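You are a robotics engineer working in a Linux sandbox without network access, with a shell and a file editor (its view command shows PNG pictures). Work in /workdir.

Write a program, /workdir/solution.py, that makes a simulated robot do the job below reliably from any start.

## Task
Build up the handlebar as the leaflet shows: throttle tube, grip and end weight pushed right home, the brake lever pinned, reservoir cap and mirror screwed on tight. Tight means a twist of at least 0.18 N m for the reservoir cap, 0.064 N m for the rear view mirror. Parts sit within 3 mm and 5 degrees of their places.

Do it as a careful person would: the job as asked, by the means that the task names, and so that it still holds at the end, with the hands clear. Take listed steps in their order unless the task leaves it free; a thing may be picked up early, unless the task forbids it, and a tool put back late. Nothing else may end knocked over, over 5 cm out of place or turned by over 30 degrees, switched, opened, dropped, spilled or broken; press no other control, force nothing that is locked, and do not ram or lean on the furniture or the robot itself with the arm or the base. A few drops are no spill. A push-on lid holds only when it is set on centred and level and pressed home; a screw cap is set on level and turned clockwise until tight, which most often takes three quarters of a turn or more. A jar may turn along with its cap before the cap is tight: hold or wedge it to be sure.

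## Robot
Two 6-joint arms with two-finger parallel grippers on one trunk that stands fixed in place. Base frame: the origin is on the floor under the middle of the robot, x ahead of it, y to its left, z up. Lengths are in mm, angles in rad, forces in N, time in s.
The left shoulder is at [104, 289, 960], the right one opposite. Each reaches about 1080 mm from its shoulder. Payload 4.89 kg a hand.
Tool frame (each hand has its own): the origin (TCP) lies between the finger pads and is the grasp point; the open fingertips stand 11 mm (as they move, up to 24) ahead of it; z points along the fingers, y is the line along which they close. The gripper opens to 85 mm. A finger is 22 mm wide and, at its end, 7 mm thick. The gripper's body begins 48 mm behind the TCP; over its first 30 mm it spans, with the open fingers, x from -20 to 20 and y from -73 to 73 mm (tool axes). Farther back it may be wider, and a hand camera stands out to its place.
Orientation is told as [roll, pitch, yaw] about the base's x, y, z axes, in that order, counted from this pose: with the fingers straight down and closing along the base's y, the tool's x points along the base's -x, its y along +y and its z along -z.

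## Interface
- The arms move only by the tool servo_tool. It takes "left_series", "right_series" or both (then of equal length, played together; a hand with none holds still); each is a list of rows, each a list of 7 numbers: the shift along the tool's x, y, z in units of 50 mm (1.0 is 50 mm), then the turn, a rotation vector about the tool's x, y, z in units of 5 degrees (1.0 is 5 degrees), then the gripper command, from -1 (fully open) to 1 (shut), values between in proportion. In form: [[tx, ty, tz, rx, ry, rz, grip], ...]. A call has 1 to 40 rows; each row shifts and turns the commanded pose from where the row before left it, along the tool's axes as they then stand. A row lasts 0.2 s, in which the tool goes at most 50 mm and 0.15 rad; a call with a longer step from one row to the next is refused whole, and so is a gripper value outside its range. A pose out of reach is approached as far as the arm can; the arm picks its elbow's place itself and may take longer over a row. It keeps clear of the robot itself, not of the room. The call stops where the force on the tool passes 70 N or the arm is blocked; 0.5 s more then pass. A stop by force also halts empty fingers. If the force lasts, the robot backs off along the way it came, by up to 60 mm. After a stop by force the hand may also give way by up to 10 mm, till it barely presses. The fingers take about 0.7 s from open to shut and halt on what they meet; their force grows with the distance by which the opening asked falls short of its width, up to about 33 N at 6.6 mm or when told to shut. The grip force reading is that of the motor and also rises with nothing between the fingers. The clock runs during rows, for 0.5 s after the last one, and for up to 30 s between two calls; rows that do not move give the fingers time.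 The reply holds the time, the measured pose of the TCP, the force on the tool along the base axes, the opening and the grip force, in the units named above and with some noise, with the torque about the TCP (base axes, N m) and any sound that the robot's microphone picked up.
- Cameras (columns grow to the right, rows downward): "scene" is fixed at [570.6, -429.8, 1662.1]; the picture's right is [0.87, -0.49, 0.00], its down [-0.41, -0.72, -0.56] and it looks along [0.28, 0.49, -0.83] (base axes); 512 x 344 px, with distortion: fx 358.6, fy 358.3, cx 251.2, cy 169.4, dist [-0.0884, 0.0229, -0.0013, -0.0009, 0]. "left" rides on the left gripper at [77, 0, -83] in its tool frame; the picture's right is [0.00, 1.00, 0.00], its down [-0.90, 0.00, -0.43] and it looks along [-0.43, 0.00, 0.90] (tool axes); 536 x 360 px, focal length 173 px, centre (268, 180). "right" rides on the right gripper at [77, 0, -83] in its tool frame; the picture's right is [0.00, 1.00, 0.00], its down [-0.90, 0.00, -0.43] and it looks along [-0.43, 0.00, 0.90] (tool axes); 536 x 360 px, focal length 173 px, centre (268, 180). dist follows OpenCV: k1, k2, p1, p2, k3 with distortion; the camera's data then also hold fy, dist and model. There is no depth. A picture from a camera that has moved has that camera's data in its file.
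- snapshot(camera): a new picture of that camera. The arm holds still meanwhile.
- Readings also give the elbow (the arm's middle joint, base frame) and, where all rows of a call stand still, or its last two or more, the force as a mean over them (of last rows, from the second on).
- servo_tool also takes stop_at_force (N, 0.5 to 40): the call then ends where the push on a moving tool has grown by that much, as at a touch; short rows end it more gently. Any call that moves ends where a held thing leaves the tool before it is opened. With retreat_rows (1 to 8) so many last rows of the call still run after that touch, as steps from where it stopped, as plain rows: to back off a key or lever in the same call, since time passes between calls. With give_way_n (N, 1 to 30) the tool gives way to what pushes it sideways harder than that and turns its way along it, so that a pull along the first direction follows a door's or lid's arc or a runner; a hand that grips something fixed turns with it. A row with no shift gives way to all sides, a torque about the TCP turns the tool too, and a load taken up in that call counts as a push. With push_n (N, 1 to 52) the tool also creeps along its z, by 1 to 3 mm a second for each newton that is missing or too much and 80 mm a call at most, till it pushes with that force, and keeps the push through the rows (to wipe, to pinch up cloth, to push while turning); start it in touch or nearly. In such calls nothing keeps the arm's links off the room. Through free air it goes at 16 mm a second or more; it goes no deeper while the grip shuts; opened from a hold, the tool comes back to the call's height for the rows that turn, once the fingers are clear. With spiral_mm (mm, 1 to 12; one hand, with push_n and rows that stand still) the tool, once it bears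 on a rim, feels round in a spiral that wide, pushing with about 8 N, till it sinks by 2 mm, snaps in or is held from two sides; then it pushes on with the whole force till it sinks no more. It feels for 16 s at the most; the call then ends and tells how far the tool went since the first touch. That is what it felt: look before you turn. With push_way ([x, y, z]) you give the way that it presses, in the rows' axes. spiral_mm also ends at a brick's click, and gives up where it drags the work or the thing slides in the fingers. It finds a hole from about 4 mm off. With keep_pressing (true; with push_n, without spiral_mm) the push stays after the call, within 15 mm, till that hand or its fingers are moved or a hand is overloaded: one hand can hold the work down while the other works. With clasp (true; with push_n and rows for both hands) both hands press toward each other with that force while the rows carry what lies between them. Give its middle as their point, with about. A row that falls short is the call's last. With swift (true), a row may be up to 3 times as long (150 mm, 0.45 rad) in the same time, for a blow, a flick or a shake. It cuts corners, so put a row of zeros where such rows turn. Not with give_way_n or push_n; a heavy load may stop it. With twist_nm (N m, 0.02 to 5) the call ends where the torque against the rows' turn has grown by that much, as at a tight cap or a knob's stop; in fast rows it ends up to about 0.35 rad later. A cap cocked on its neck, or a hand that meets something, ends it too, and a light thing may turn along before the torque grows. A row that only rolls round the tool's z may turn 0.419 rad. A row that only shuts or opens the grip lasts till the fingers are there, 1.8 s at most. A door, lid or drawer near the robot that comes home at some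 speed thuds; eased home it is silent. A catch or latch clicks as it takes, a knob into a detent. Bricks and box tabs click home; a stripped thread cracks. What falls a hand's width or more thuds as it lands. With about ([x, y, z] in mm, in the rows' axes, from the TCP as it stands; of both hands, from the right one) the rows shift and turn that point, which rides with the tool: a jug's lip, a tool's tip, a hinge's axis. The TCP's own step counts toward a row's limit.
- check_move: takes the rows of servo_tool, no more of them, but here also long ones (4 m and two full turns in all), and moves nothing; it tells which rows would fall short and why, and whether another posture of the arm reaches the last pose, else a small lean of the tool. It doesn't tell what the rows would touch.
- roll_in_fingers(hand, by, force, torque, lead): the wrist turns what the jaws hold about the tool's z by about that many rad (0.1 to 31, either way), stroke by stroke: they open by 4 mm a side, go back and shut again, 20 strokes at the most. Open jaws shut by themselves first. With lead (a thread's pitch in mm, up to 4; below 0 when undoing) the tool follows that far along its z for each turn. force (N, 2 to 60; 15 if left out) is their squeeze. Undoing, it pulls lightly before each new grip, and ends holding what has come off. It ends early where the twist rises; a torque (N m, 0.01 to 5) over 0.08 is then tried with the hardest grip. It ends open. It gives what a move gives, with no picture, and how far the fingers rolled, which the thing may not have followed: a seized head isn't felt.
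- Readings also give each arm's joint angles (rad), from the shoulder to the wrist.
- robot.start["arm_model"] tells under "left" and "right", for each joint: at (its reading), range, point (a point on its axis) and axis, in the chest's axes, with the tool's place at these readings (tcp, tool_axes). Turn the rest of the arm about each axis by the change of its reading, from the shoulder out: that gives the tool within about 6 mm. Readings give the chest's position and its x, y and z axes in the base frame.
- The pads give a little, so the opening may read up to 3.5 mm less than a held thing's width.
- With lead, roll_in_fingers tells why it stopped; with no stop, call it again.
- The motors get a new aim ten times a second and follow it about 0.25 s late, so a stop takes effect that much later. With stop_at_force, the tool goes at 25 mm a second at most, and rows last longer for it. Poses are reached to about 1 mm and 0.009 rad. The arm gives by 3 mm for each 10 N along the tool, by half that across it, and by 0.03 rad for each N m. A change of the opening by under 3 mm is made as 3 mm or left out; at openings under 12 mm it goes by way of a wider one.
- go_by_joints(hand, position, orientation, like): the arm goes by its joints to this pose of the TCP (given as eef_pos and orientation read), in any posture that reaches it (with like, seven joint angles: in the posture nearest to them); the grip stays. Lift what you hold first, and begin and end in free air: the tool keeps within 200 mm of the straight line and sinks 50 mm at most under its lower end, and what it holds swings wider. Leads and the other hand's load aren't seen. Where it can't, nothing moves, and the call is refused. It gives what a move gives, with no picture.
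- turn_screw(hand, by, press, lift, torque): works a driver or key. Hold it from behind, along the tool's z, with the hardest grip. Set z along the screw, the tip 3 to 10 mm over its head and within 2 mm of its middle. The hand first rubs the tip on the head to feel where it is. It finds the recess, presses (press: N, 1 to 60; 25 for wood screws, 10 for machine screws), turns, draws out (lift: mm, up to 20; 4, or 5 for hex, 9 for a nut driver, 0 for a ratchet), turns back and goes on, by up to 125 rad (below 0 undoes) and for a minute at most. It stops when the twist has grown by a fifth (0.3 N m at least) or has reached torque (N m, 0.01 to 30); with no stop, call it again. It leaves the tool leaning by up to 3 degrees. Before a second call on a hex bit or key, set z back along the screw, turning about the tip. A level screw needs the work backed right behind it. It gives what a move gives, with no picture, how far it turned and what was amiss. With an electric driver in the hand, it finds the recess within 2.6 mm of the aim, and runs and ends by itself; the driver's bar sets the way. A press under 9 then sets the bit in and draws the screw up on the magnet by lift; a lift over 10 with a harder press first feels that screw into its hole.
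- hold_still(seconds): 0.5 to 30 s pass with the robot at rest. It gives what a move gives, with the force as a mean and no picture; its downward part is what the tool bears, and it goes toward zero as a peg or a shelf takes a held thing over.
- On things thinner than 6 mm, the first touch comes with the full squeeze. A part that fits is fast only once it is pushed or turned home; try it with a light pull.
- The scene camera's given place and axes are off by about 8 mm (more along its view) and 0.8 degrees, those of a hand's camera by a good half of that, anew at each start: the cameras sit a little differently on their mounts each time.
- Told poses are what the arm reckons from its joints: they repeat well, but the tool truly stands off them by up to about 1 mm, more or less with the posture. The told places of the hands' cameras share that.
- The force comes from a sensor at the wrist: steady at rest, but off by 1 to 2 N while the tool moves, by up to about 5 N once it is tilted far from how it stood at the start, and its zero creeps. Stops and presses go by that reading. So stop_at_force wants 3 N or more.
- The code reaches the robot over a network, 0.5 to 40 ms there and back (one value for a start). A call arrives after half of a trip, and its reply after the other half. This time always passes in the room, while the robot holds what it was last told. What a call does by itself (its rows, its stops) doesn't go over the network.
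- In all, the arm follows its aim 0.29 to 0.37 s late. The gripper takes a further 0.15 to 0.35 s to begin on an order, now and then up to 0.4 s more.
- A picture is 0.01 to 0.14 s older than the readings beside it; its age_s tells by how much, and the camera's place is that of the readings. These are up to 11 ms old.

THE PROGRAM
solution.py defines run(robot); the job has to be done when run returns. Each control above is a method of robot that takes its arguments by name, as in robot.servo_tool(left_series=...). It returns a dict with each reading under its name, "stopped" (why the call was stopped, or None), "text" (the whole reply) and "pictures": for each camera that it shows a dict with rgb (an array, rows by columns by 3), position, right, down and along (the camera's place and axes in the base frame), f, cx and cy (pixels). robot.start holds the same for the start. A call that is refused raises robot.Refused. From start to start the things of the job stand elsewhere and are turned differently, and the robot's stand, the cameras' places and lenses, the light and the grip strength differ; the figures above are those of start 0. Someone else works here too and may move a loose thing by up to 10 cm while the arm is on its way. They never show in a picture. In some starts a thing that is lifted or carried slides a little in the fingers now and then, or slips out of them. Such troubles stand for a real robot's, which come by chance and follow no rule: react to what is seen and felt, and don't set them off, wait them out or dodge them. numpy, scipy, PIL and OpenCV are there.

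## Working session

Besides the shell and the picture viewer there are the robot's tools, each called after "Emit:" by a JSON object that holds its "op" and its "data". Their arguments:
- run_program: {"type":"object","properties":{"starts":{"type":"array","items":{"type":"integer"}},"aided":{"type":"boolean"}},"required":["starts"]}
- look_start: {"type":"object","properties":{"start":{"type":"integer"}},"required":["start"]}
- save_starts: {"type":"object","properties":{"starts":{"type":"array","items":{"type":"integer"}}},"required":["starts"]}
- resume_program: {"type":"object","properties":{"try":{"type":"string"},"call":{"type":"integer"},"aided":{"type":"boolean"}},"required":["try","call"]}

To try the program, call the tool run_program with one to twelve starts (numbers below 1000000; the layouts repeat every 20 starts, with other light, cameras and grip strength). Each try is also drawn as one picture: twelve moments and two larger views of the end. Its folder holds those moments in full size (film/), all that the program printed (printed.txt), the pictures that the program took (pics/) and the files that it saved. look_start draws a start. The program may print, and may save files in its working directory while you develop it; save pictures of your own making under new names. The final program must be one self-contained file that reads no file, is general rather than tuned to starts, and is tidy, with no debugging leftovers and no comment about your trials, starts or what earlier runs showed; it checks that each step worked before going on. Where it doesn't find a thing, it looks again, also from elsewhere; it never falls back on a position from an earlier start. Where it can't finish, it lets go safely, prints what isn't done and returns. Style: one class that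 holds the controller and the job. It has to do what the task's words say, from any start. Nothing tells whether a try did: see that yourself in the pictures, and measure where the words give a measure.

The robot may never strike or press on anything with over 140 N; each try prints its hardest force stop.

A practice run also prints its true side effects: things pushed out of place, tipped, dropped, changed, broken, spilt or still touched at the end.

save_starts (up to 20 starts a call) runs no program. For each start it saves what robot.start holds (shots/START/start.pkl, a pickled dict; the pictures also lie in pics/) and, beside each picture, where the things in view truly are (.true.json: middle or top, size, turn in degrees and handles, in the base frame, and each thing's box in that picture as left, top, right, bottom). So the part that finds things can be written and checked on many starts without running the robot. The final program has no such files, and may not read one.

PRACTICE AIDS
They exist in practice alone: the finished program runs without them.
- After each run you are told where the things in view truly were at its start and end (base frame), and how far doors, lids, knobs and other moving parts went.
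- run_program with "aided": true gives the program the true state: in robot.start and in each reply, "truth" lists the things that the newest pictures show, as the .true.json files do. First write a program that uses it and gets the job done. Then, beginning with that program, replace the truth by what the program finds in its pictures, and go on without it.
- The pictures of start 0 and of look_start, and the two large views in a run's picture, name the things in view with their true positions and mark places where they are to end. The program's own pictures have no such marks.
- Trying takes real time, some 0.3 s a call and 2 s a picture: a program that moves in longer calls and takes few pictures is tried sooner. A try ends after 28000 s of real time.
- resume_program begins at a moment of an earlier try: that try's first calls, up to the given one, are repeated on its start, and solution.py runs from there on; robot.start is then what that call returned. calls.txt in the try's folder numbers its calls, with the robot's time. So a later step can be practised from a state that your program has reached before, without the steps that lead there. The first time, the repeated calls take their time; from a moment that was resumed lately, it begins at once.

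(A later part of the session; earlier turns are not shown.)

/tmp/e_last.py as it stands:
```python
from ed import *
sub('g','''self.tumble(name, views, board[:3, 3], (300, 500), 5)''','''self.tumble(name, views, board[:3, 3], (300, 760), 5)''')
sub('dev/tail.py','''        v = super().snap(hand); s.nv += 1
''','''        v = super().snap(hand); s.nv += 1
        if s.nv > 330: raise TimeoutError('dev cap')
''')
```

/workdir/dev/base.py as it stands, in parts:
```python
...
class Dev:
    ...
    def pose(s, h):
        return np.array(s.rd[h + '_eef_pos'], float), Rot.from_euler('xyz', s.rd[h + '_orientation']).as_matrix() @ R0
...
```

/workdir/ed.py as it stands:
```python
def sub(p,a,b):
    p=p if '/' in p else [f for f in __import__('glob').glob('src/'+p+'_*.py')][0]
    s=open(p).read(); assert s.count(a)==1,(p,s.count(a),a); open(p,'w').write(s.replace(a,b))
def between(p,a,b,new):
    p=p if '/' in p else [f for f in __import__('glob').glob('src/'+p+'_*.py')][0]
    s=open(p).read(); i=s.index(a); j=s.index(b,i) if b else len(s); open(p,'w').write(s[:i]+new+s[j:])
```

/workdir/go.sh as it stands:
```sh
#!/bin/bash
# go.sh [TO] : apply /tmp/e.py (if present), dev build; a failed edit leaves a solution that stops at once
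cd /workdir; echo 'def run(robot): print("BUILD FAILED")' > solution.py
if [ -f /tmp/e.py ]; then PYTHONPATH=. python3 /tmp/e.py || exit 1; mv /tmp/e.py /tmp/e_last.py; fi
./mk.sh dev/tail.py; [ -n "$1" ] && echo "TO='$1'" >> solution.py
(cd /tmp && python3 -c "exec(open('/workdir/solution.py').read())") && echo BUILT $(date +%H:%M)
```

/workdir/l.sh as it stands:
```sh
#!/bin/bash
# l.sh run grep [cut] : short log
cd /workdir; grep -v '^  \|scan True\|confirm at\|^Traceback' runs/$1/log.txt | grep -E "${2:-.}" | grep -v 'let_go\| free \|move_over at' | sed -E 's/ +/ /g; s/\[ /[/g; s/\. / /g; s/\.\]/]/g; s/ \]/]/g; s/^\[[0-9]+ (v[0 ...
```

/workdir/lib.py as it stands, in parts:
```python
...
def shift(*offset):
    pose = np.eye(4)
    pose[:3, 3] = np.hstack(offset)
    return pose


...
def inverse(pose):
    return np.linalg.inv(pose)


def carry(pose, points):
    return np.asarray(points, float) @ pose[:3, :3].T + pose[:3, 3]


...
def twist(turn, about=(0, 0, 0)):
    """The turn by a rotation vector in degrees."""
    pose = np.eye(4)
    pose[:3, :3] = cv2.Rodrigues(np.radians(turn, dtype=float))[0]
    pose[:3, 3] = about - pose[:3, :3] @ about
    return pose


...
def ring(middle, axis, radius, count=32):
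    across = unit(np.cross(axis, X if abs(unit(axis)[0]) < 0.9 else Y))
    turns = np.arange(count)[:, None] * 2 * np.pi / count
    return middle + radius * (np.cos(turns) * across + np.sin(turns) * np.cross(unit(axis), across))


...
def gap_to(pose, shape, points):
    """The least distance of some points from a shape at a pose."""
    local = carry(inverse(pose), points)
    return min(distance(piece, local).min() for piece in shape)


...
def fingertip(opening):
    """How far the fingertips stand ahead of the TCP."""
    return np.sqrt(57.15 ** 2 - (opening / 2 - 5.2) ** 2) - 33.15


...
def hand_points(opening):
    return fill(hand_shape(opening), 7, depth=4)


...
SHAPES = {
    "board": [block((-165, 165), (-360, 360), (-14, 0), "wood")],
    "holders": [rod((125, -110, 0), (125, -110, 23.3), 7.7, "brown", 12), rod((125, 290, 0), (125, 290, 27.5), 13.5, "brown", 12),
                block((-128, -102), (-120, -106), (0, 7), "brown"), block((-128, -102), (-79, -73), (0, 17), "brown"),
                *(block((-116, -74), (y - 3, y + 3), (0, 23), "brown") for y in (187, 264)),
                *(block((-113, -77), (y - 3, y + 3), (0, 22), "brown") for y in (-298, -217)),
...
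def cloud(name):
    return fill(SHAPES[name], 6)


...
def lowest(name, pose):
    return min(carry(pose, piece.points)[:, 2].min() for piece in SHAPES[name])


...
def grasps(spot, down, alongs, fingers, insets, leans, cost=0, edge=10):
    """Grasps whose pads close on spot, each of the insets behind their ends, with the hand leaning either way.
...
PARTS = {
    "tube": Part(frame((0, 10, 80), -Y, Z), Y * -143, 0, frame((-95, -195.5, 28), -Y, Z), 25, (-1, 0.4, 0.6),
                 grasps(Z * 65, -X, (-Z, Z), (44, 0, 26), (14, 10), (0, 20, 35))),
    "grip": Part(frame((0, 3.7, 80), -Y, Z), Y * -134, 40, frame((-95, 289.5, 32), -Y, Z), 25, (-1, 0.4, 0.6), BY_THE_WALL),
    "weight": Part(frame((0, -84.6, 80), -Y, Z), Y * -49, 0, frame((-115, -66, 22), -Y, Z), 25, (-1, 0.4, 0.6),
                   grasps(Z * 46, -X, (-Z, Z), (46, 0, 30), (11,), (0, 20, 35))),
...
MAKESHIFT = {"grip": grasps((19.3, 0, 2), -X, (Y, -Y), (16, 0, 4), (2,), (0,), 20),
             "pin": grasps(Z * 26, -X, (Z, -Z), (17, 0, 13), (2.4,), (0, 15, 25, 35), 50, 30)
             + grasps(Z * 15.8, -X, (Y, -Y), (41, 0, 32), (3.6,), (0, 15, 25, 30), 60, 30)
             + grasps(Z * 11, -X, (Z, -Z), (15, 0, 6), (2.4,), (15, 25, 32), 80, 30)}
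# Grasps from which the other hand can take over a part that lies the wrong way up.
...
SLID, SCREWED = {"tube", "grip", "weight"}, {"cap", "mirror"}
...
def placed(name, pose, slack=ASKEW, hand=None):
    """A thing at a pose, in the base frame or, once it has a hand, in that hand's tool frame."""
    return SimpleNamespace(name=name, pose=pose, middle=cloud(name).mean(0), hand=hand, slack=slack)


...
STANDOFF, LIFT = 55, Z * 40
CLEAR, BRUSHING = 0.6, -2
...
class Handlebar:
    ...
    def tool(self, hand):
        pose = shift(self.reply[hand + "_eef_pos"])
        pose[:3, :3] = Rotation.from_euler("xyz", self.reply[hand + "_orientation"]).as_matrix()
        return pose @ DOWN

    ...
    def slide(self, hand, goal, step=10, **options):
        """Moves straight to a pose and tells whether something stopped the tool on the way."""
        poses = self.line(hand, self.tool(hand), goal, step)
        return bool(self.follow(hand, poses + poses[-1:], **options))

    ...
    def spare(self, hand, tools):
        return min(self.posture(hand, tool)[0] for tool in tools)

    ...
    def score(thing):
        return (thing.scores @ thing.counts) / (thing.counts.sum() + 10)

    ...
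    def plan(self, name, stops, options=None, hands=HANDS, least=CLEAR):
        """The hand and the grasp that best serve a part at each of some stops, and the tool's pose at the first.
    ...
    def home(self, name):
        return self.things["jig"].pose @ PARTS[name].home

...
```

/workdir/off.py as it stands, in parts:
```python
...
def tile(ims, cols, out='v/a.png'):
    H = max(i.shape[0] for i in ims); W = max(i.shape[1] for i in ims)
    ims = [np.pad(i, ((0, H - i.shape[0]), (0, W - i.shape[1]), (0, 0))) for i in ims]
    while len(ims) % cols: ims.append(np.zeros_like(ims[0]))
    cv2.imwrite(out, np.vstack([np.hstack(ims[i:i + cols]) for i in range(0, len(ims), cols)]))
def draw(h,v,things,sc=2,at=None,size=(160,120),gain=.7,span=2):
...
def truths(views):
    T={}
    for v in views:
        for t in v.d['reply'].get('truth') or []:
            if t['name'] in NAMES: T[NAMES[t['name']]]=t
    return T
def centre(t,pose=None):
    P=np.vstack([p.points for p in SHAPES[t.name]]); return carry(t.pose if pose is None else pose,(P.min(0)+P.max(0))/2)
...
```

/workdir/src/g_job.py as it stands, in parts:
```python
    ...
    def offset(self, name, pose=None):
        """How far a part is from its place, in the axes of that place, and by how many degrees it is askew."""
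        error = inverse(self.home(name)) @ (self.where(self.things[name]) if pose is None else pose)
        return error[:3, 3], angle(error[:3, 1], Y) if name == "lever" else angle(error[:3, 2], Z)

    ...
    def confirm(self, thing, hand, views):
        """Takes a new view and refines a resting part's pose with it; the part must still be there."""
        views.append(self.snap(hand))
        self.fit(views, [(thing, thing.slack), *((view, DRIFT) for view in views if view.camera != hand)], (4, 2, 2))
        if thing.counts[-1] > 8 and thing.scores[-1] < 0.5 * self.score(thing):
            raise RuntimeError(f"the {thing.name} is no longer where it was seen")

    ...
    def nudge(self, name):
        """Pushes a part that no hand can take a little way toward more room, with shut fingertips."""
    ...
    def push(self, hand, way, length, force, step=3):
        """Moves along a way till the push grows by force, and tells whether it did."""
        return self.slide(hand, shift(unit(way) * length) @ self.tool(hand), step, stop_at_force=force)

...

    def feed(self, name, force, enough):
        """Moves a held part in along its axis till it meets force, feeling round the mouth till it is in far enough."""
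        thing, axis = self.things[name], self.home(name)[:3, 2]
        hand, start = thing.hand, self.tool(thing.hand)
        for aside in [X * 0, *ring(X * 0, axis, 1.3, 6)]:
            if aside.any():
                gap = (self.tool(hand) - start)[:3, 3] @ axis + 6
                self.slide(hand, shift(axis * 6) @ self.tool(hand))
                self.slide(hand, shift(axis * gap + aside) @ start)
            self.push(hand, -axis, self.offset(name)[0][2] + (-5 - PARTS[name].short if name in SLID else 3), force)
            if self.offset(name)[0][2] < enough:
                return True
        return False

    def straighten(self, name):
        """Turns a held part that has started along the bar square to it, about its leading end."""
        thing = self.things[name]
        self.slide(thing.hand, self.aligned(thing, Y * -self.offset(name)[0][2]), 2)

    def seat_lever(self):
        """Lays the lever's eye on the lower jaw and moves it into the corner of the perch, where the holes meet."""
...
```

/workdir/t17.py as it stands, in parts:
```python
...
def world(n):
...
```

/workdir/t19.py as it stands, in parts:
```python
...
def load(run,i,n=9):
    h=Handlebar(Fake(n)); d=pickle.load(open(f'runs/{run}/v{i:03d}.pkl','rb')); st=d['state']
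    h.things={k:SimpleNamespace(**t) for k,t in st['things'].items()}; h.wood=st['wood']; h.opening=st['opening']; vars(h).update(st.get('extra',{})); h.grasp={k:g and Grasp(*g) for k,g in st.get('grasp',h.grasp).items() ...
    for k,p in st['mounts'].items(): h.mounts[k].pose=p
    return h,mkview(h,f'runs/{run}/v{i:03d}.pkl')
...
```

```bash
cd /workdir; for n in 41 42 47 53; do echo "-- $n"; ./l.sh 067_start$n "diaphragm|STOP" 175 | head -14; done
```

```text
-- 41
v91 diaphragm locate at [-73 370.2 1] tilt 36 s.71/60,.68/73,.65/71 ERR [-0.5 -1.2 0.4] tilt 36
v94 diaphragm take at [-72.9 370.5 1.1] tilt 36 s.65/60,.69/76,.63/72,.68/64,.55/75,.52/66 l w11.2 F[0 1.7 0.2]
v95 diaphragm hold at [-73.2 370.4 41.2] tilt 36 s.69/72 l w11.2 F[-0.2 0.4 -2.6] ERR [-0.7 -1 0.6] tilt 35
v97 diaphragm hold off [0.7 1.6 26.2] 0.5 s.44/69,.18/27 l w11.5 F[0.2 0.7 -0.2] ERR [0.1 -1 -0.1] tilt 0
v97 diaphragm line_up off [-0.2 0.6 27] 0.3 s.44/69,.18/27 l w11.5 F[0 0.5 -0.1]
v97 diaphragm push True off [0.1 0 8.4] 0.3 s.44/69,.18/27 l w10.5 F[0.2 0.2 2.2]
v97 diaphragm push True off [-0.4 2.1 8.2] 0.4 s.44/69,.18/27 l w10.5 F[0.7 0 2.1]
v97 diaphragm push True off [-0.8 1.1 8.4] 0.4 s.44/69,.18/27 l w10.5 F[0.5 0.5 1.9]
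v97 diaphragm push True off [-1.5 0.1 8.4] 0.3 s.44/69,.18/27 l w10.5 F[0.6 0.1 1.8]
v97 diaphragm push True off [-0.4 -0.7 8.5] 0.3 s.44/69,.18/27 l w10.5 F[0.1 0.4 1.5]
v97 diaphragm push True off [1.2 -0.5 8.2] 0.2 s.44/69,.18/27 l w10.5 F[0.4 1.3 1.7]
v97 diaphragm push True off [1 1.3 8.2] 0.2 s.44/69,.18/27 l w10.5 F[0 0.3 1.5]
v97 diaphragm feed False off [1 1.3 8.2] 0.2 s.44/69,.18/27 l w10.5 F[0 0.3 1.5]
v99 diaphragm hold FAILED the diaphragm is not in the left hand off [-10.2 3.5 15.4] 28.9 s.45/51,.10/39 l w10.5 F[0.2 0.5 -0.3] ERR [-13.5 2.7 14.1] tilt 0
-- 42
v86 diaphragm locate at [-12.1 212.7 5.9] tilt 0 s.74/70,.83/69,.72/71 ERR [-0.1 0.1 0.2] tilt 0
v89 diaphragm take off [-56 102.1 -107] 0.7 s.75/70,.86/70,.72/70,.73/61,.59/71,.55/69 r w7.5 F[0 -0.4 3.8]
v90 diaphragm hold FAILED the diaphragm is not in the right hand at [-14.2 213.3 8.6] tilt 0 s.75/67 ERR [-0.1 -0.3 2.9] tilt 0
v93 diaphragm locate at [-13.9 214.3 5.6] tilt 0 s.76/71,.82/67,.78/82 ERR [0.1 0.6 -0.1] tilt 0
v96 diaphragm take off [-57.4 103.2 -107] 0.5 s.76/71,.86/68,.81/84,.74/61,.61/72,.56/67 r w7.5 F[-0.1 -0.3 2.2]
v97 diaphragm hold off [-57.2 103.7 -67.6] 0.4 s.65/72 r w7.5 F[0.4 -0.2 0.1] ERR [0.4 0.4 1.9] tilt 0
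v99 diaphragm hold off [0 0.1 27.6] 0.2 s.43/70,.55/36 r w7.5 F[-0.4 0 0.3] ERR [-0.6 0.4 1.9] tilt 0
v99 diaphragm line_up off [-0.2 0.1 26.6] 0.2 s.43/70,.55/36 r w7.5 F[-0.5 -0.1 0.1]
v99 diaphragm push False off [-0.1 0.2 0.6] 0.4 s.43/70,.55/36 r w7.5 F[-1 -0.6 6.8]
v99 diaphragm feed True off [-0.1 0.2 0.6] 0.4 s.43/70,.55/36 r w7.5 F[-1 -0.6 6.8]
[288] STOP right stopped in row 3 (right hand): the held thing left the tool
v102 diaphragm locate off [0.1 -0 -0.1] 0.2 s.77/42,.59/56,.73/36 ERR [0.4 -0.6 1.4] tilt 0
== diaphragm cpu 24
[312] STOP left stopped in row 6 (left hand): the held thing left the tool
-- 47
v91 diaphragm locate at [-85.9 366.8 2] tilt 47 s.64/62,.65/72,.68/73 ERR [-0.3 -0.2 -0.4] tilt 46
v94 diaphragm take at [-85.9 367.2 1.8] tilt 47 s.62/62,.63/71,.67/73,.65/63,.72/75,.76/67 l w7.6 F[0.7 1.8 3.5]
v95 diaphragm hold at [-85.4 366.6 41.9] tilt 47 s.76/70 l w7.6 F[0.8 -0.4 1.2] ERR [0.2 -0.4 -0.5] tilt 47
v95 diaphragm push True at [-115.1 110.4 7.1] tilt 0 s.76/70 l w7.6 F[-0.1 0.9 1.3]
v95 diaphragm move_over True at [-115.1 110.4 7.1] tilt 0 s.76/70
v98 diaphragm locate at [-115.4 112.1 6.8] tilt 0 s.76/73,.75/70,.74/86 ERR [0.2 1.1 -0.5] tilt 0
v101 diaphragm take at [-115.5 112 7] tilt 0 s.76/73,.76/70,.72/88,.78/63,.72/76,.67/75 r w11.0 F[-1 -0.5 2.7]
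v102 diaphragm hold FAILED the diaphragm is not in the right hand at [-116.6 112.3 9.1] tilt 2 s.78/69 ERR [-2 1.3 1.7] tilt 0
v105 diaphragm locate at [-115.2 112.6 7.1] tilt 0 s.77/71,.70/75,.74/85 ERR [-0.6 1.6 -0.3] tilt 0
v108 diaphragm take at [-115.3 112.6 7.2] tilt 1 s.76/72,.70/75,.74/86,.78/64,.73/74,.68/74 r w10.6 F[-0.7 0.4 0.6]
v109 diaphragm hold at [-114.6 112.9 46.7] tilt 1 s.68/79 r w10.6 F[-0.8 0.6 0] ERR [-1 0.8 0.4] tilt 0
v111 diaphragm hold off [0.9 2.7 27.9] 0.5 s.46/25,.63/49 r w10.6 F[-0.7 0.4 -0.3] ERR [-1.3 0.7 0.2] tilt 1
v111 diaphragm line_up off [-0.1 -0.5 26.7] 0.2 s.46/25,.63/49 r w10.6 F[-0.6 0.3 0]
v111 diaphragm push True off [0.4 0.7 1.5] 0.2 s.46/25,.63/49 r w10.6 F[-0.8 0.2 2]
-- 53
v129 diaphragm locate at [145.8 160.2 5.6] tilt 0 s.69/63,.64/72,.62/72 ERR [0.2 -0.1 0.5] tilt 0
v132 diaphragm take off [103.3 49.6 -107.4] 0.5 s.67/62,.61/73,.60/73,.74/66,.53/55,.31/58 l w11.3 F[0 -0.5 2.8]
v133 diaphragm hold FAILED the diaphragm is not in the left hand at [140 161.7 19.4] tilt 31 s.36/63 ERR [-3.6 0.4 14.4] tilt 0
v133 diaphragm move_over FAILED the diaphragm is not in the left hand at [140 161.7 19.4] tilt 31 s.36/63 ERR [-3.6 0.4 14.4] tilt 0
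v136 diaphragm locate at [143.9 161.6 5.4] tilt 0 s.80/30,.73/64,.79/59 ERR [0.3 0.3 0.4] tilt 0
v139 diaphragm take off [101.5 51 -107.5] 0.5 s.83/30,.70/63,.77/57,.78/65,.59/59,.47/57 l w10.8 F[-0.1 -0.3 3.6]
v140 diaphragm hold off [102.3 51 -66.8] 0.6 s.70/57 l w10.8 F[-0.5 0 -1.1] ERR [0.2 -0.2 1.3] tilt 1
v140 diaphragm push True at [-113.9 19.9 6.8] tilt 0 s.70/57 l w10.8 F[-0.7 -0.1 1.2]
v140 diaphragm move_over True at [-113.9 19.9 6.8] tilt 0 s.70/57
v143 diaphragm locate at [-113.4 19.4 5.1] tilt 0 s.77/67,.74/67,.71/84 ERR [1 -0.9 0.1] tilt 0
v146 diaphragm take at [-114.2 19.7 6.4] tilt 0 s.78/66,.81/68,.80/84,.79/64,.70/76,.61/65 l w10.3 F[-0.7 0.2 0.9]
v147 diaphragm hold at [-113.8 19 46.3] tilt 0 s.70/68 l w10.3 F[-0.8 0.2 -0.3] ERR [0.6 -0.3 1.3] tilt 0
v149 diaphragm hold off [-1.4 -0.5 26.5] 0.3 s.42/68,.54/41 l w10.3 F[-0.5 -0.1 -0.1] ERR [-0.4 -0.7 1.8] tilt 0
v149 diaphragm line_up off [0.2 0.4 26.5] 0.3 s.42/68,.54/41 l w10.3 F[-1.1 0 0.1]
```

```bash
cd /workdir && for n in 57 45 53; do echo "-- $n"; ./l.sh 067_start$n " pin |MISS" 175 | head -16; done; ./l.sh 067_start53 weight 170; ./l.sh 067_start42 plate 170 | head
```

```text
-- 57
[74] MISS right [2 -1.7 -3.9] 21
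[84] MISS right [-2.3 -1.6 1.2] 23
v57 pin locate at [160.1 -157.5 6.4] tilt 90 s.71/50,.72/48,.79/43 ERR [0.3 -0.6 -0.9] tilt 90
[156] MISS left [-1.2 -0.3 -3.1] 25
[159] MISS right [0.2 1.1 3.1] 18
v60 pin take at [160 -158 7.1] tilt 90 s.77/49,.71/48,.74/43,.56/42,.72/55,.62/59 r w32.0 F[0 -0.6 -2.5]
v61 pin hold at [160.2 -157.4 47.9] tilt 90 s.76/57 r w32.0 F[0.2 -0.4 -2.2] ERR [-0.6 0.4 0.6] tilt 89
v61 pin push True at [-113.9 -23.1 7.4] tilt 90 s.76/57 r w32.0 F[-0.2 -0.1 1.6]
v61 pin move_over True at [-113.9 -23.1 7.4] tilt 90 s.76/57
v64 pin locate at [-114.1 -22.7 6.5] tilt 87 s.66/51,.66/51,.82/40 ERR [0.1 0.2 0.2] tilt 90
v79 pin locate at [-114.3 -22.5 6.4] tilt 86 s.55/51,.72/51,.82/40 ERR [-0 0.4 0.2] tilt 90
v82 pin confirm FAILED the pin is no longer where it was seen at [-114.3 -22.6 6.6] tilt 89 s.58/48,.70/50,.79/42,.73/26,.75/26,.26/27 ERR [-0.1 0.3 0.3] tilt 90
v82 pin take FAILED the pin is no longer where it was seen at [-114.3 -22.6 6.6] tilt 89 s.58/48,.70/50,.79/42,.73/26,.75/26,.26/27 ERR [-0.1 0.3 0.3] tilt 90
v85 pin locate at [-114.4 -22.6 6.4] tilt 89 s.67/50,.67/50,.84/40 ERR [-0.2 0.3 0.1] tilt 90
v94 lever confirm FAILED the pin is no longer where it was seen off [0 0 0] 0.0 s.55/153,.57/160,.61/105 ERR [0.6 -0.6 1.6] tilt 2
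v94 lever take FAILED the pin is no longer where it was seen off [0 0 0] 0.0 s.55/153,.57/160,.61/105 ERR [0.6 -0.6 1.6] tilt 2
-- 45
v69 pin locate at [183.4 -95.3 -6.6] tilt 89 s.60/29,.68/34,.41/47 ERR [0.1 1 0.7] tilt 90
v72 pin take at [183.1 -95.5 -5.7] tilt 89 s.63/28,.68/35,.29/47,.73/28,.67/35,.64/35 r w5.6 F[-0.7 0.6 -0.9]
v73 pin hold at [183.6 -95.3 34.2] tilt 88 s.86/34 r w5.6 F[0 0.9 -2.1] ERR [0.4 -0.1 1.5] tilt 90
v73 pin push True off [-155 -31.9 -61.2] 90.0 s.86/34 r w5.6 F[1.6 1 1]
v73 pin move_over True at [-115 3.6 7.8] tilt 90 s.86/34
v76 pin locate at [-117.2 4 7.3] tilt 89 s.72/50,.48/50,.53/45 ERR [-0.4 1.3 0.6] tilt 90
v91 pin locate at [-117.4 4.3 7.7] tilt 89 s.62/49,.52/48,.01/48 ERR [-34.7 -47.5 1] tilt 90
v92 pin confirm FAILED the pin is no longer where it was seen at [-117.4 4.3 7.6] tilt 89 s.64/50,.49/48,.01/44,.01/24 ERR [-34.6 -47.4 1] tilt 90
v92 pin take FAILED the pin is no longer where it was seen at [-117.4 4.3 7.6] tilt 89 s.64/50,.49/48,.01/44,.01/24 ERR [-34.6 -47.4 1] tilt 90
v98 pin locate at [-82.9 51.5 6.5] tilt 88 s.79/44,.64/52,.62/49 ERR [-0.1 -0.2 -0.1] tilt 90
v110 lever hold FAILED the pin is not in the right hand off [0 0 0] 0.0 s.54/138,.60/152,.57/147 ERR [-0.8 -1.5 1.6] tilt 2
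v110 lever line_up FAILED the pin is not in the right hand off [0 0 0] 0.0 s.54/138,.60/152,.57/147 ERR [-0.8 -1.5 1.6] tilt 2
[304] MISS right [2.8 -1.2 -0.2] 15
== pin cpu 85
-- 53
v83 pin locate at [214.4 -59.5 -5.9] tilt 98 s.60/32,.37/33,.59/27 ERR [0.8 -1.8 2.1] tilt 90
v83 pin move_over False at [214.4 -59.5 -5.9] tilt 98 s.60/32,.37/33,.59/27 ERR [0.8 -1.8 2.1] tilt 90
v86 pin take FAILED the fingers closed to 0.0 mm on the pin at [214.6 -59.8 -7.6] tilt 89 s.54/33,.35/35,.59/29,.54/38,.70/47,.77/48
v86 pin move_over FAILED the fingers closed to 0.0 mm on the pin at [214.6 -59.8 -7.6] tilt 89 s.54/33,.35/35,.59/29,.54/38,.70/47,.77/48
v89 pin locate at [212.4 -59.1 -7.5] tilt 91 s.65/33,.64/45,.57/42 ERR [0.8 -1.4 1.5] tilt 90
v89 pin move_over False at [212.4 -59.1 -7.5] tilt 91 s.65/33,.64/45,.57/42 ERR [0.8 -1.4 1.5] tilt 90
[310] MISS right [0.5 -0.4 3.8] 2
v92 pin take FAILED the fingers closed to 0.0 mm on the pin at [212.8 -59.6 -7.6] tilt 91 s.59/35,.63/49,.53/41,.71/38,.63/50,.68/52
v92 pin move_over FAILED the fingers closed to 0.0 mm on the pin at [212.8 -59.6 -7.6] tilt 91 s.59/35,.63/49,.53/41,.71/38,.63/50,.68/52
[312] MISS right [-0 0.8 -4.5] 6
[313] MISS right [2.3 -0.2 3.3] 18
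[315] MISS right [1.9 -2.5 0.3] 17
v95 pin locate at [212.7 -58.5 -7.1] tilt 91 s.53/33,.64/45,.48/41 ERR [0 -1.8 0.9] tilt 90
v95 pin move_over False at [212.7 -58.5 -7.1] tilt 91 s.53/33,.64/45,.48/41 ERR [0 -1.8 0.9] tilt 90
v98 pin take at [213 -58 -6.3] tilt 91 s.49/31,.57/46,.41/41,.40/39,.48/53,.44/55 r w32.0 F[-0.9 0.5 2.8]
v99 pin hold at [213 -58 31.4] tilt 91 s.76/47 r w32.0 F[-0.7 0.1 0.1] ERR [0.4 -0.3 1.4] tilt 90
v55 weight locate at [-114.8 -96.4 20.8] tilt 90 s.64/90,.78/95,.71/80 ERR [0.6 -0.7 -0.2] tilt 90
v58 weight take off [-59.3 114.6 -17.3] 1.4 s.56/93,.64/96,.68/81,.76/98,.77/126,.69/138 r w29.9 F[-0.2 -0.3 0.9]
v59 weight hold off [-18.4 115.6 -17.4] 1.3 s.63/132 r w29.9 F[0 0.2 -1.5] ERR [0.2 -1.4 1.5] tilt 90
v61 weight hold off [2.4 -0.6 47.8] 1.0 s.62/131,.67/55 r w29.9 F[-0.3 0.5 -1] ERR [0.2 -2 1.4] tilt 91
v61 weight line_up off [-0.2 0.1 48.7] 0.2 s.62/131,.67/55 r w29.9 F[0.1 0.3 -0.8]
v61 weight push True off [1.1 -0.5 31.3] 0.2 s.62/131,.67/55 r w29.9 F[-0.4 0 -0.5]
v61 weight push True off [1.6 0.2 30.4] 0.1 s.62/131,.67/55 r w29.9 F[0.2 -0.2 -0.5]
v61 weight push True off [1.8 0.9 30.1] 0.1 s.62/131,.67/55 r w29.9 F[1.4 0.6 0.1]
v61 weight push True off [-1.1 0.9 32.9] 0.3 s.62/131,.67/55 r w29.9 F[0.4 -1.3 -1]
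v61 weight push True off [-2 0.1 33.2] 0.5 s.62/131,.67/55 r w29.7 F[0.3 -1.3 -0.7]
v61 weight push True off [0.8 -0.4 31.3] 0.0 s.62/131,.67/55 r w29.7 F[-0.3 -0.9 -0.2]
v61 weight push True off [1.8 -0.1 30.3] 0.5 s.62/131,.67/55 r w29.7 F[-1.5 0.6 0.8]
v61 weight feed False off [1.8 -0.1 30.3] 0.5 s.62/131,.67/55 r w29.7 F[-1.5 0.6 0.8]
v63 weight hold off [-0.8 -1.1 49.4] 0.6 s.61/134,.68/55 r w29.7 F[0.1 0.6 -1.5] ERR [0.2 -0.5 2.4] tilt 90
v63 weight line_up off [-0.3 0.6 49.1] 0.1 s.61/134,.68/55 r w29.7 F[0.3 0.5 -1.3]
v63 weight push True off [-0.9 0.2 32.9] 0.1 s.61/134,.68/55 r w29.7 F[0 -1.6 -0.7]
v63 weight push True off [2.2 0.3 30] 0.4 s.61/134,.68/55 r w29.7 F[2.6 0.9 1.6]
v63 weight push True off [-0.3 1.3 32.8] 0.1 s.61/134,.68/55 r w29.7 F[0 -0.9 -0.5]
v63 weight push True off [-1.6 1.8 33] 0.1 s.61/134,.68/55 r w29.7 F[0.1 -1.6 -0.5]
v63 weight push True off [-2.4 0.6 33] 0.1 s.61/134,.68/55 r w29.7 F[0.2 -1.3 -1]
v63 weight push True off [-1.2 -0.5 32.6] 0.1 s.61/134,.68/55 r w29.7 F[0.1 -1.1 -0.8]
v63 weight push True off [2.3 -0.3 29.7] 0.1 s.61/134,.68/55 r w29.7 F[-0.7 0.7 1.8]
v63 weight feed False off [2.3 -0.3 29.7] 0.1 s.61/134,.68/55 r w29.7 F[-0.7 0.7 1.8]
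v65 weight hold off [-2.2 1 50.2] 0.2 s.60/137,.66/57 r w29.7 F[0.1 -0.4 -0.7] ERR [0.2 -1.3 2] tilt 90
v65 weight line_up off [0.5 -0.7 48.3] 0.2 s.60/137,.66/57 r w29.7 F[-0.1 -0.2 -0.8]
v65 weight push True off [1.1 -0.4 31.5] 0.3 s.60/137,.66/57 r w29.7 F[0 -0.8 -0.1]
v65 weight push True off [2.2 -0.8 30] 0.3 s.60/137,.66/57 r w29.7 F[-0.6 -0.2 -0.7]
v65 weight push True off [1.7 -0.3 30.8] 0.3 s.60/137,.66/57 r w29.7 F[0.4 -0.3 -0.3]
v65 weight push True off [-0.5 0.2 33] 0.2 s.60/137,.66/57 r w29.7 F[-0.1 -1.8 -1]
v65 weight push True off [-1.8 -1 33] 0.2 s.60/137,.66/57 r w29.7 F[0 -1.1 -0.3]
v65 weight push True off [0.1 -2.2 33] 0.4 s.60/137,.66/57 r w29.7 F[0 -0.9 -0.7]
v65 weight push True off [1.8 -1.3 31.5] 0.3 s.60/137,.66/57 r w29.7 F[-1.5 -0.6 -0.4]
v65 weight feed False off [1.8 -1.3 31.5] 0.3 s.60/137,.66/57 r w29.7 F[-1.5 -0.6 -0.4]
v65 weight push True off [-55.1 115 -19.1] 0.2 s.60/137,.66/57 r w29.7 F[-0.2 -0.3 0.3]
v68 weight locate at [-114.8 -96.1 21.1] tilt 90 s.65/88,.76/95,.62/78 ERR [0.6 -0.4 0.1] tilt 90
v71 weight take off [-57.3 115.2 -18.7] 1.7 s.56/89,.68/94,.57/79,.73/98,.72/126,.70/139 r w29.9 F[0.4 0.1 0.2]
v72 weight hold off [-16.6 114.6 -19.5] 1.4 s.62/137 r w29.9 F[0 -0.2 -1.3] ERR [0.7 -1.5 1.4] tilt 90
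v74 weight hold off [0.8 -0.4 49.7] 1.2 s.62/134,.69/56 r w29.7 F[0 0.3 -1.6] ERR [0.5 -0.7 1.7] tilt 91
v74 weight line_up off [0.3 -0.3 48.7] 0.3 s.62/134,.69/56 r w29.7 F[0.2 0.3 -1.2]
v74 weight push True off [1.9 -0.1 30] 0.4 s.62/134,.69/56 r w29.7 F[0.7 1.3 2.4]
v74 weight push False off [2.4 -0.3 4.3] 0.2 s.62/134,.69/56 r w29.7 F[0.2 -0.4 -1.4]
v74 weight feed True off [2.4 -0.3 4.3] 0.2 s.62/134,.69/56 r w29.7 F[0.2 -0.4 -1.4]
v74 weight push True off [2.2 -0.1 -1.2] 0.3 s.62/134,.69/56 r w29.7 F[0.9 -1 -1.4]
v77 weight locate off [1.6 0.1 0.4] 1.5 s.76/42,.64/56,.78/59 ERR [0.6 -1.3 1.2] tilt 92
== weight cpu 16
v105 plate locate at [-2 402.8 -8.5] tilt 0 s.66/67,.86/67,.66/69 ERR [0.1 0.1 0.8] tilt 0
v108 plate take at [-2 402.2 -8.5] tilt 0 s.64/67,.85/67,.65/66,.85/52,.71/72,.83/79 l w38.1 F[-0.4 -0.5 1.1]
v109 plate hold FAILED the plate is not in the left hand at [-1.9 402.6 31.2] tilt 0 s.64/67,.85/67,.65/66,.85/52,.71/72,.83/79 l w0.0 F[-0.5 0.4 0] ERR [4.1 -9 40.5] til
v115 plate locate at [-5.7 411.8 -8.5] tilt 0 s.66/68,.90/67,.70/67 ERR [0.3 0.1 0.8] tilt 0
v118 plate take at [-5.8 411.8 -8.6] tilt 0 s.66/68,.88/67,.69/67,.83/52,.70/72,.82/79 l w37.1 F[-0.7 -0.1 1.3]
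v119 plate hold at [-5.8 412 30.9] tilt 0 s.83/67 l w37.1 F[-0.6 0.2 0.1] ERR [0.3 0.4 0.2] tilt 1
v121 plate hold off [-0.6 0.5 26.7] 0.7 s.83/69,.63/33 l w37.1 F[-0.6 -0.7 0] ERR [-1.3 0.9 0.8] tilt 1
v121 plate line_up off [-0.8 0.2 24.6] 0.1 s.83/69,.63/33 l w37.1 F[-0.1 -0.3 0.7]
v121 plate push True off [-0 -0.1 4.7] 0.1 s.83/69,.63/33 l w37.1 F[-0.5 -0.2 2]
v121 plate feed True off [-0 -0.1 4.7] 0.1 s.83/69,.63/33 l w37.1 F[-0.5 -0.2 2]
```

```bash
cd /workdir && cat > t49.py <<'EOF'
exec(open('t19.py').read())
ims=[]
for a in sys.argv[1:]:
    run,name,i=a.split(':'); h,v=load(run,int(i)); th=h.things[name]; T=truths([v]).get(name); hand=v.camera; tool=v.tools[hand]
    d=pickle.load(open(f'runs/{run}/v{int(i):03d}.pkl','rb'))['reply']
    print(a,'w',d[hand+'_grip_width'],'F',d[hand+'_contact_force'],'spare',round(h.spare(hand,[tool])),'z',tool[:3,2].round(2),'y',tool[:3,1].round(2),'head in tool',carry(inverse(tool)@th.pose,Z*26).round(1),'tip',round(fingertip(d[hand+'_grip_width']),1),'true c',carry(inverse(tool),T['centre']).round(1),'est c',carry(inverse(tool),centre(th)).round(1),
      'low',round(carry(tool,hand_points(round(d[hand+'_grip_width'])))[:,2].min(),1), d[hand+'_joint angles'])
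    ims.append(draw(h,v,[th],sc=3,at=centre(th),size=(130,100)))
tile(ims,4)
EOF
timeout 100 python3 t49.py 067_start53:pin:85 067_start53:pin:86 067_start53:pin:91 067_start53:pin:92 067_start53:pin:98 067_start57:pin:81 067_start57:pin:82; grep -n -B3 -A3 "310\]" runs/067_start53/log.txt | cut -c1-150; sed -n '305,313p' runs/067_start53/calls.txt | cut -c1-250
```

```text
067_start53:pin:85 w 15.6 F [-0.9, -0.2, -0.7] spare 32 z [ 0.48  0.15 -0.86] y [0.86 0.1  0.5 ] head in tool [ 7.   0.1 38.3] tip 23.9 true c [-1.2 -1.4 37.4] est c [-2.7  0.3 35.6] low 750.8 [0.185, 1.302, 0.0, 0.616, 2.442, 1.511, 1.635]
067_start53:pin:86 w 15.6 F [-1.5, -0.7, 0.7] spare 26 z [ 0.48  0.15 -0.86] y [0.86 0.1  0.5 ] head in tool [ 7.1  0.1 25. ] tip 23.9 true c [-0.9 -1.3 24.5] est c [-2.8  0.2 22.8] low 739.6 [0.187, 1.342, 0.0, 0.562, 2.428, 1.511, 1.637]
067_start53:pin:91 w 14.7 F [-0.7, 0.0, 0.1] spare 7 z [ 0.32  0.25 -0.91] y [0.94 0.05 0.34] head in tool [ 7.   0.1 37.4] tip 24.0 true c [-1.6 -1.2 36.1] est c [-2.9  0.1 34.7] low 750.4 [0.147, 1.395, 0.0, 0.353, 2.115, 1.37, 1.656]
067_start53:pin:92 w 14.7 F [-1.8, 0.3, -0.2] spare 2 z [ 0.32  0.25 -0.92] y [0.94 0.05 0.34] head in tool [ 7.5  0.4 25.6] tip 24.0 true c [-0.9 -1.  24.4] est c [-2.4  0.6 23.1] low 739.5 [0.15, 1.44, 0.0, 0.288, 2.094, 1.372, 1.66]
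067_start53:pin:98 w 41.2 F [-1.5, -0.6, 1.9] spare 18 z [ 0.5   0.01 -0.87] y [-0.04  1.   -0.01] head in tool [-0.1 10.6 20. ] tip 21.9 true c [ 0.2  1.8 20.7] est c [-0.5  0.4 19.8] low 740.3 [0.227, 1.379, 0.0, 0.49, 2.384, 1.676, 0.159]
067_start57:pin:81 w 21.5 F [0.3, 0.0, -2.2] spare 111 z [-0.01 -0.75 -0.66] y [ 1.   -0.02 -0.  ] head in tool [ 7.8  1.  31.8] tip 23.7 true c [ 1.4  1.  40. ] est c [ 1.4  1.  39.6] low 763.6 [-0.113, 0.737, 0.0, 1.754, 2.344, 0.735, -1.766]
067_start57:pin:82 w 21.5 F [0.6, 0.5, -1.9] spare 111 z [-0.01 -0.75 -0.66] y [ 1.   -0.02 -0.  ] head in tool [ 6.7 -0.3 20.8] tip 23.7 true c [ 0.2 -0.3 28.9] est c [ 0.1 -0.4 28.5] low 755.3 [-0.101, 0.757, 0.0, 1.749, 2.372, 0.733, -1.749]
122-[305 v90 603s] pin confirm at [212.6 -59.2  -7.5] tilt 91 s.57/34,.66/48,.58/40,.72/38 ERR [ 1.  -1.5  1.5] tilt 90
123-[307 v91 606s] pin confirm at [212.8 -59.3  -7.5] tilt 91 s.59/35,.63/50,.58/41,.71/38,.64/50 ERR [ 1.2 -1.6  1.4] tilt 90
124-[309 v92 608s] pin confirm at [212.8 -59.6  -7.6] tilt 91 s.59/35,.63/49,.53/41,.71/38,.63/50,.68/52 ERR [ 1.2 -1.9  1.3] tilt 90
125:[310] MISS right [ 0.5 -0.4  3.8] 2
126-[310 v92 609s] pin take FAILED the fingers closed to 0.0 mm on the pin at [212.8 -59.6  -7.6] tilt 91 s.59/35,.63/49,.53/41,.71/38,.63/50,.68/52
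127-[310 v92 609s] pin move_over FAILED the fingers closed to 0.0 mm on the pin at [212.8 -59.6  -7.6] tilt 91 s.59/35,.63/49,.53/41,.71/38,.63/50,.68
128-[310 v92 609s] pin free at [212.8 -59.6  -7.6] tilt 91 s.59/35,.63/49,.53/41,.71/38,.63/50,.68/52
305 603.0 s snapshot
306 605.8 s servo_tool
307 605.8 s snapshot
308 607.5 s servo_tool
309 607.5 s snapshot
310 609.4 s servo_tool
311 611.3 s servo_tool
312 613.2 s servo_tool
313 617.5 s servo_tool
```

View /workdir/v/a.png

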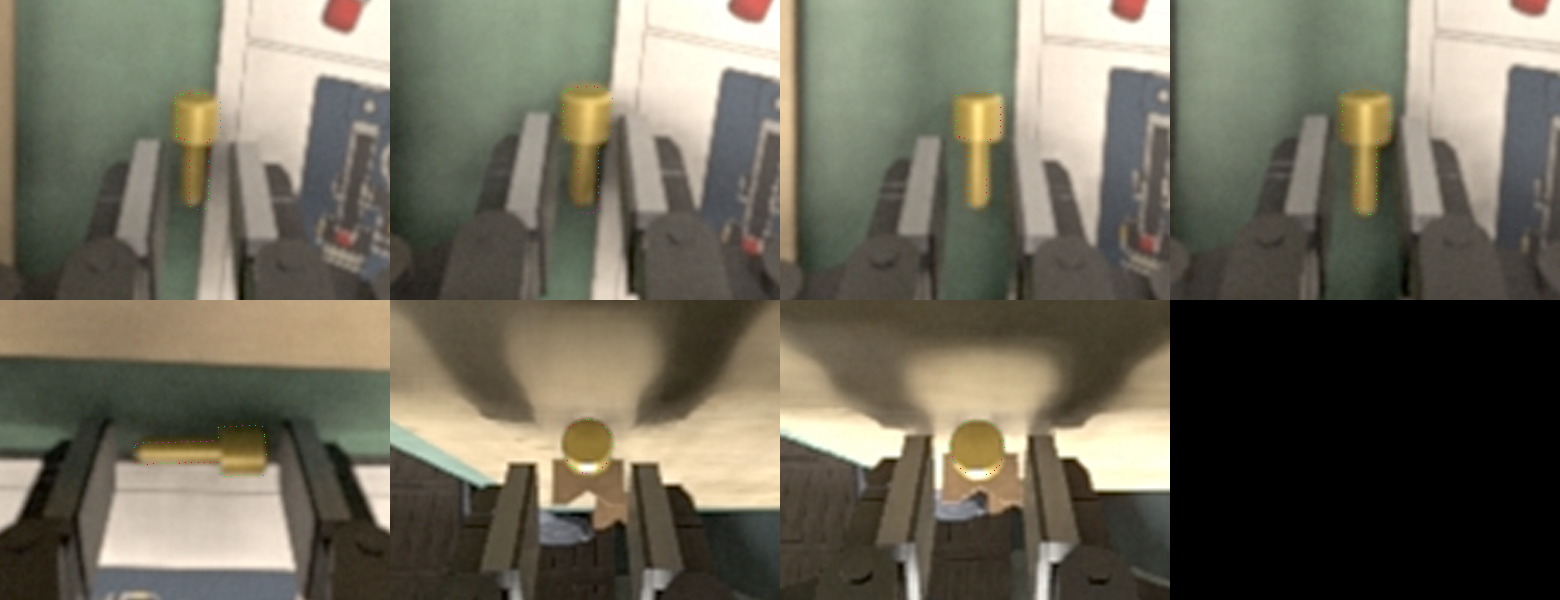

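```bash
cd /workdir && cat > /tmp/e.py <<'EOF'
from ed import *
sub('c','(15, 0, 6), (2.4,), (15, 25, 32), 80, 30)','(15, 0, 6), (4, 2.6), (15, 25, 32), 80, 30)')
sub('g','thing.scores[-1] < 0.5 * self.score(thing)','thing.scores[-1] < 0.35 * self.score(thing)')
between('g','    def feed(self, name, force, enough):','    def straighten(self, name):','''    def feed(self, name, force, enough):
        """Moves a held part in along its axis till it meets force, and tells whether it is then in far enough.

        Till it is, it feels round the spot where it got deepest.
        """
        hand, axis = self.things[name].hand, self.home(name)[:3, 2]
        deepest, best = np.inf, self.tool(hand)
        for aside in [X * 0, *ring(X * 0, axis, 1.3, 6), *ring(X * 0, axis, 2.2, 5)]:
            if aside.any():
                self.slide(hand, shift(axis * 6) @ self.tool(hand))
                self.slide(hand, shift(axis * ((self.tool(hand) - best)[:3, 3] @ axis) + aside) @ best)
            self.push(hand, -axis, self.offset(name)[0][2] + (-5 - PARTS[name].short if name in SLID else 3), force)
            depth = self.offset(name)[0][2]
            if depth < enough:
                return True
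            if depth < deepest - 0.7:
                deepest, best = depth, shift((self.tool(hand) - best)[:3, 3]) @ best
        return False

''')
EOF
./go.sh; cat > t50.py <<'EOF'
exec(open('t17.py').read().split("if __name__")[0])
rng=np.random.default_rng(int(sys.argv[1])); C=Counter(); t00=time.time()
while time.time()-t00<float(sys.argv[2]):
    n=int(rng.integers(20)); h,B=world(n); h.done={'tube','grip','weight'}
    for k in h.done: h.things[k].pose=h.home(k)
    R=twist(Z*rng.uniform(0,360))@twist(Y*rng.choice([90,80])); th=placed('pin',R)
    th.pose=shift(carry(B,(rng.uniform(168,250),rng.uniform(-260,20),0))-centre(th))@R; th.pose[2,3]+=740-lowest('pin',th.pose)
    P=carry(th.pose,cloud('pin'))
    if min(gap_to(h.things[k].pose,SHAPES[k],P) for k in ('board','leaflet'))<0: continue
    h.things['pin']=th; opts=PARTS['pin'].grasps+MAKESHIFT['pin']; res='none'
    for least in (CLEAR,BRUSHING):
        p=h.plan('pin',[(th.pose,LIFT)],opts,least=least)
        if p: res=f'{least} w{p.grasp.width}'; break
    if not p:
        h.park=h.set_fingers=h.go=h.back_off=h.slide=lambda *a,**k: None
        with suppress(RuntimeError): h.nudge('pin'); res='nudge'
    C[res]+=1
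    if not p: print(n,res,carry(inverse(B),centre(th)).round(),th.pose[:3,2].round(2),[round(gap_to(h.things[k].pose,SHAPES[k],P),1) for k in ('board','leaflet')])
print(C)
EOF
(timeout 400 python3 t50.py 1 150 > /tmp/a.txt &  timeout 400 python3 t50.py 2 150 > /tmp/b.txt; wait); cat /tmp/a.txt /tmp/b.txt
```

```text
BUILT 07:40
2 none [233. -47.  -9.] [ 0.15 -0.97  0.17] [np.float64(62.7), np.float64(3.0)]
6 none [174.  10.  -9.] [-0.01  0.98  0.17] [np.float64(3.0), np.float64(59.8)]
2 none [233.  -4.  -8.] [ 0.35 -0.94  0.  ] [np.float64(59.9), np.float64(0.1)]
9 none [221.   5.  -8.] [ 0.98 -0.22  0.  ] [np.float64(40.1), np.float64(5.0)]
Counter({'0.6 w13': 25, '-2 w13': 12, '0.6 w32': 8, '0.6 w6': 7, 'none': 4, '-2 w6': 2, '-2 w32': 1})
5 none [174. -51.  -9.] [0.08 0.98 0.17] [np.float64(3.6), np.float64(59.3)]
0 none [228. -91.  -8.] [-0.78  0.63  0.  ] [np.float64(46.7), np.float64(2.6)]
10 none [ 241. -169.   -9.] [-0.66  0.73  0.17] [np.float64(60.9), np.float64(1.8)]
16 none [234. -87.  -9.] [0.29 0.94 0.17] [np.float64(62.3), np.float64(0.1)]
0 none [229. -13.  -9.] [-0.41 -0.9   0.17] [np.float64(52.3), np.float64(4.9)]
Counter({'0.6 w13': 38, '0.6 w32': 10, '-2 w13': 9, 'none': 5, '0.6 w6': 3, '-2 w32': 3})
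```

```bash
cd /workdir && cat > t51.py <<'EOF'
exec(open('t17.py').read().split("if __name__")[0])
rng=np.random.default_rng(int(sys.argv[1])); C=Counter(); t00=time.time()
EX={'tilt':grasps(Z*15.8,(-1,0,-0.17),(Y,-Y),(41,0,32),(3.6,),(0,15,25),70,30)}
while time.time()-t00<float(sys.argv[2]):
    n=int(rng.integers(20)); h,B=world(n); h.done={'tube','grip','weight'}
    for k in h.done: h.things[k].pose=h.home(k)
    tl=rng.choice([90,90,80]); R=twist(Z*rng.uniform(0,360))@twist(Y*tl); th=placed('pin',R); wall=rng.choice(['board','leaflet','leaflet'])
    th.pose=shift(carry(B,(200,rng.uniform(-200,-20),0))-centre(th))@R; th.pose[2,3]+=740-lowest('pin',th.pose); g0=rng.uniform(0,1.5)
    while gap_to(h.things[wall].pose,SHAPES[wall],carry(th.pose,cloud('pin')))>g0+0.3 and th.pose[0,3]<1150: th.pose[0,3]+=0.3*(1 if wall=='leaflet' else -1)
    if th.pose[0,3]>=1150: continue
    h.things['pin']=th; opts=PARTS['pin'].grasps+MAKESHIFT['pin']; res='none'; L=h.things['leaflet'].pose.copy()
    for tag,least,o,d in (('clear',CLEAR,opts,0),('brush',BRUSHING,opts,0),('tilt',BRUSHING,EX['tilt'],0),('soft4',BRUSHING,opts,4),('soft8',BRUSHING,opts,8),('deep',-4,opts,0)):
        h.things['leaflet'].pose=L@shift(X*d)
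        p=h.plan('pin',[(th.pose,LIFT)],o,least=least)
        if p: res=tag; break
    C[str(wall),res]+=1
    if not p: print(n,wall,res,carry(inverse(B),centre(th)).round(),th.pose[:3,2].round(2))
print(sorted(C.items()))
EOF
(timeout 400 python3 t51.py 1 150 > /tmp/a.txt &  timeout 400 python3 t51.py 2 150 > /tmp/b.txt; wait); cat /tmp/a.txt /tmp/b.txt; grep -h -i "leaflet" runs/0*/printed.txt runs/0*/*.json 2>/dev/null | head -5; python3 -c "
import json;print([t for t in json.load(open('shots/5/pics/000_scene.true.json'))['things'] if 'leaf' in t['name']])"
```

```text
5 leaflet none [236. -50.  -8.] [ 0.12 -0.99  0.  ]
10 leaflet none [233. -22.  -9.] [0.3  0.94 0.17]
[(('board', 'brush'), 3), (('board', 'clear'), 12), (('board', 'deep'), 1), (('leaflet', 'brush'), 13), (('leaflet', 'clear'), 6), (('leaflet', 'none'), 2), (('leaflet', 'soft4'), 8), (('leaflet', 'soft8'), 1), (('leaflet', 'tilt'), 1)]
6 leaflet none [233. -34.  -9.] [-0.41  0.9   0.17]
17 leaflet none [ 230. -110.   -8.] [ 0.48 -0.88  0.  ]
[(('board', 'brush'), 4), (('board', 'clear'), 5), (('board', 'deep'), 1), (('leaflet', 'brush'), 7), (('leaflet', 'clear'), 9), (('leaflet', 'deep'), 1), (('leaflet', 'none'), 2), (('leaflet', 'soft4'), 3), (('leaflet', 'soft8'), 1)]
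[{'name': 'throttle tube', 'centre': [709.0, -288.0, 782.0], 'size': [34.0, 34.0, 125.0], 'yaw': -11.0, 'tilt': 90, 'foot_top_z': [765.0, 799.0]}, {'name': 'rubber grip', 'centre': [709.0, 200.0, 786.0], 'size': [44.0, 44.0, 119.0], 'yaw': -129.0, 'tilt': 90, 'foot_top_z': [764.0, 808.0]}, {'name': 'bar end weight', 'centre': [689.0, -126.0, 776.0], 'size': [30.0, 30.0, 60.0], 'yaw': -93.0, 'tilt': 90, 'foot_top_z': [761.0, 791.0]}, {'name': 'brake lever', 'centre': [911.0, -265.0, 770.0], 'size': [162.0, 46.0, 16.0], 'yaw': -90.0, 'tilt': 0, 'foot_top_z': [762.0, 778.0]}, {'name': 'pivot pin', 'centre': [974.0, -115.0, 756.0], 'size': [13.0, 13.0, 32.0], 'yaw': -118.0, 'tilt': 0, 'foot_top_z': [740.0, 772.0]}, {'name': 'rubber diaphragm', 'centre': [777.0, 249.0, 760.0], 'size': [40.0, 40.0, 12.0], 'yaw': -164.0, 'tilt': 0, 'foot_top_z': [754.0, 766.0]}, {'name': 'diaphragm plate', 'centre': [813.0, 320.0, 759.0], 'size': [38.0, 38.0, 11.0], 'yaw': 178.0, 'tilt': 0, 'foot_top_z': [754.0, 765.0]}, {'name': 'reservoir cap', 'centre': [869.0, 195.0, 763.0], 'size': [50.0, 50.0, 18.0], 'yaw': -90.0, 'tilt': 0, 'foot_top_z': [754.0, 772.0]}, {'name': 'rear view mirror', 'centre': [929.0, 265.0, 835.0], 'size': [96.0, 16.0, 161.0], 'yaw': -90.0, 'tilt': 0, 'foot_top_z': [755.0, 916.0]}, {'name': 'handlebar board', 'centre': [804.0, -30.0, 761.0], 'size': [720.0, 330.0, 43.0], 'yaw': -90.0, 'tilt': 0, 'foot_top_z': [740.0, 783.0]}, {'name': 'handlebar', 'centre': [819.0, -4.0, 812.0], 'size': [288.0, 126.0, 116.0], 'yaw': -90.0, 'tilt': 0, 'foot_top_z': [754.0, 870.0]}, {'name': 'handlebar leaflet', 'centre': [1142.0, 18.0, 873.0], 'size': [420.0, 193.0, 265.0], 'yaw': -79.0, 'tilt': 0, 'foot_top_z': [740.0, 1005.0]}]
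   TRUE handlebar leaflet [338.  48. 119.] -79.0 0 [-14. 251.]
   TRUE handlebar leaflet [338.  48. 119.] -79.0 0 [-14. 251.]
   TRUE handlebar leaflet [338.  48. 119.] -79.0 0 [-14. 251.]
   TRUE handlebar leaflet [338.  48. 119.] -79.0 0 [-14. 251.]
[]
```

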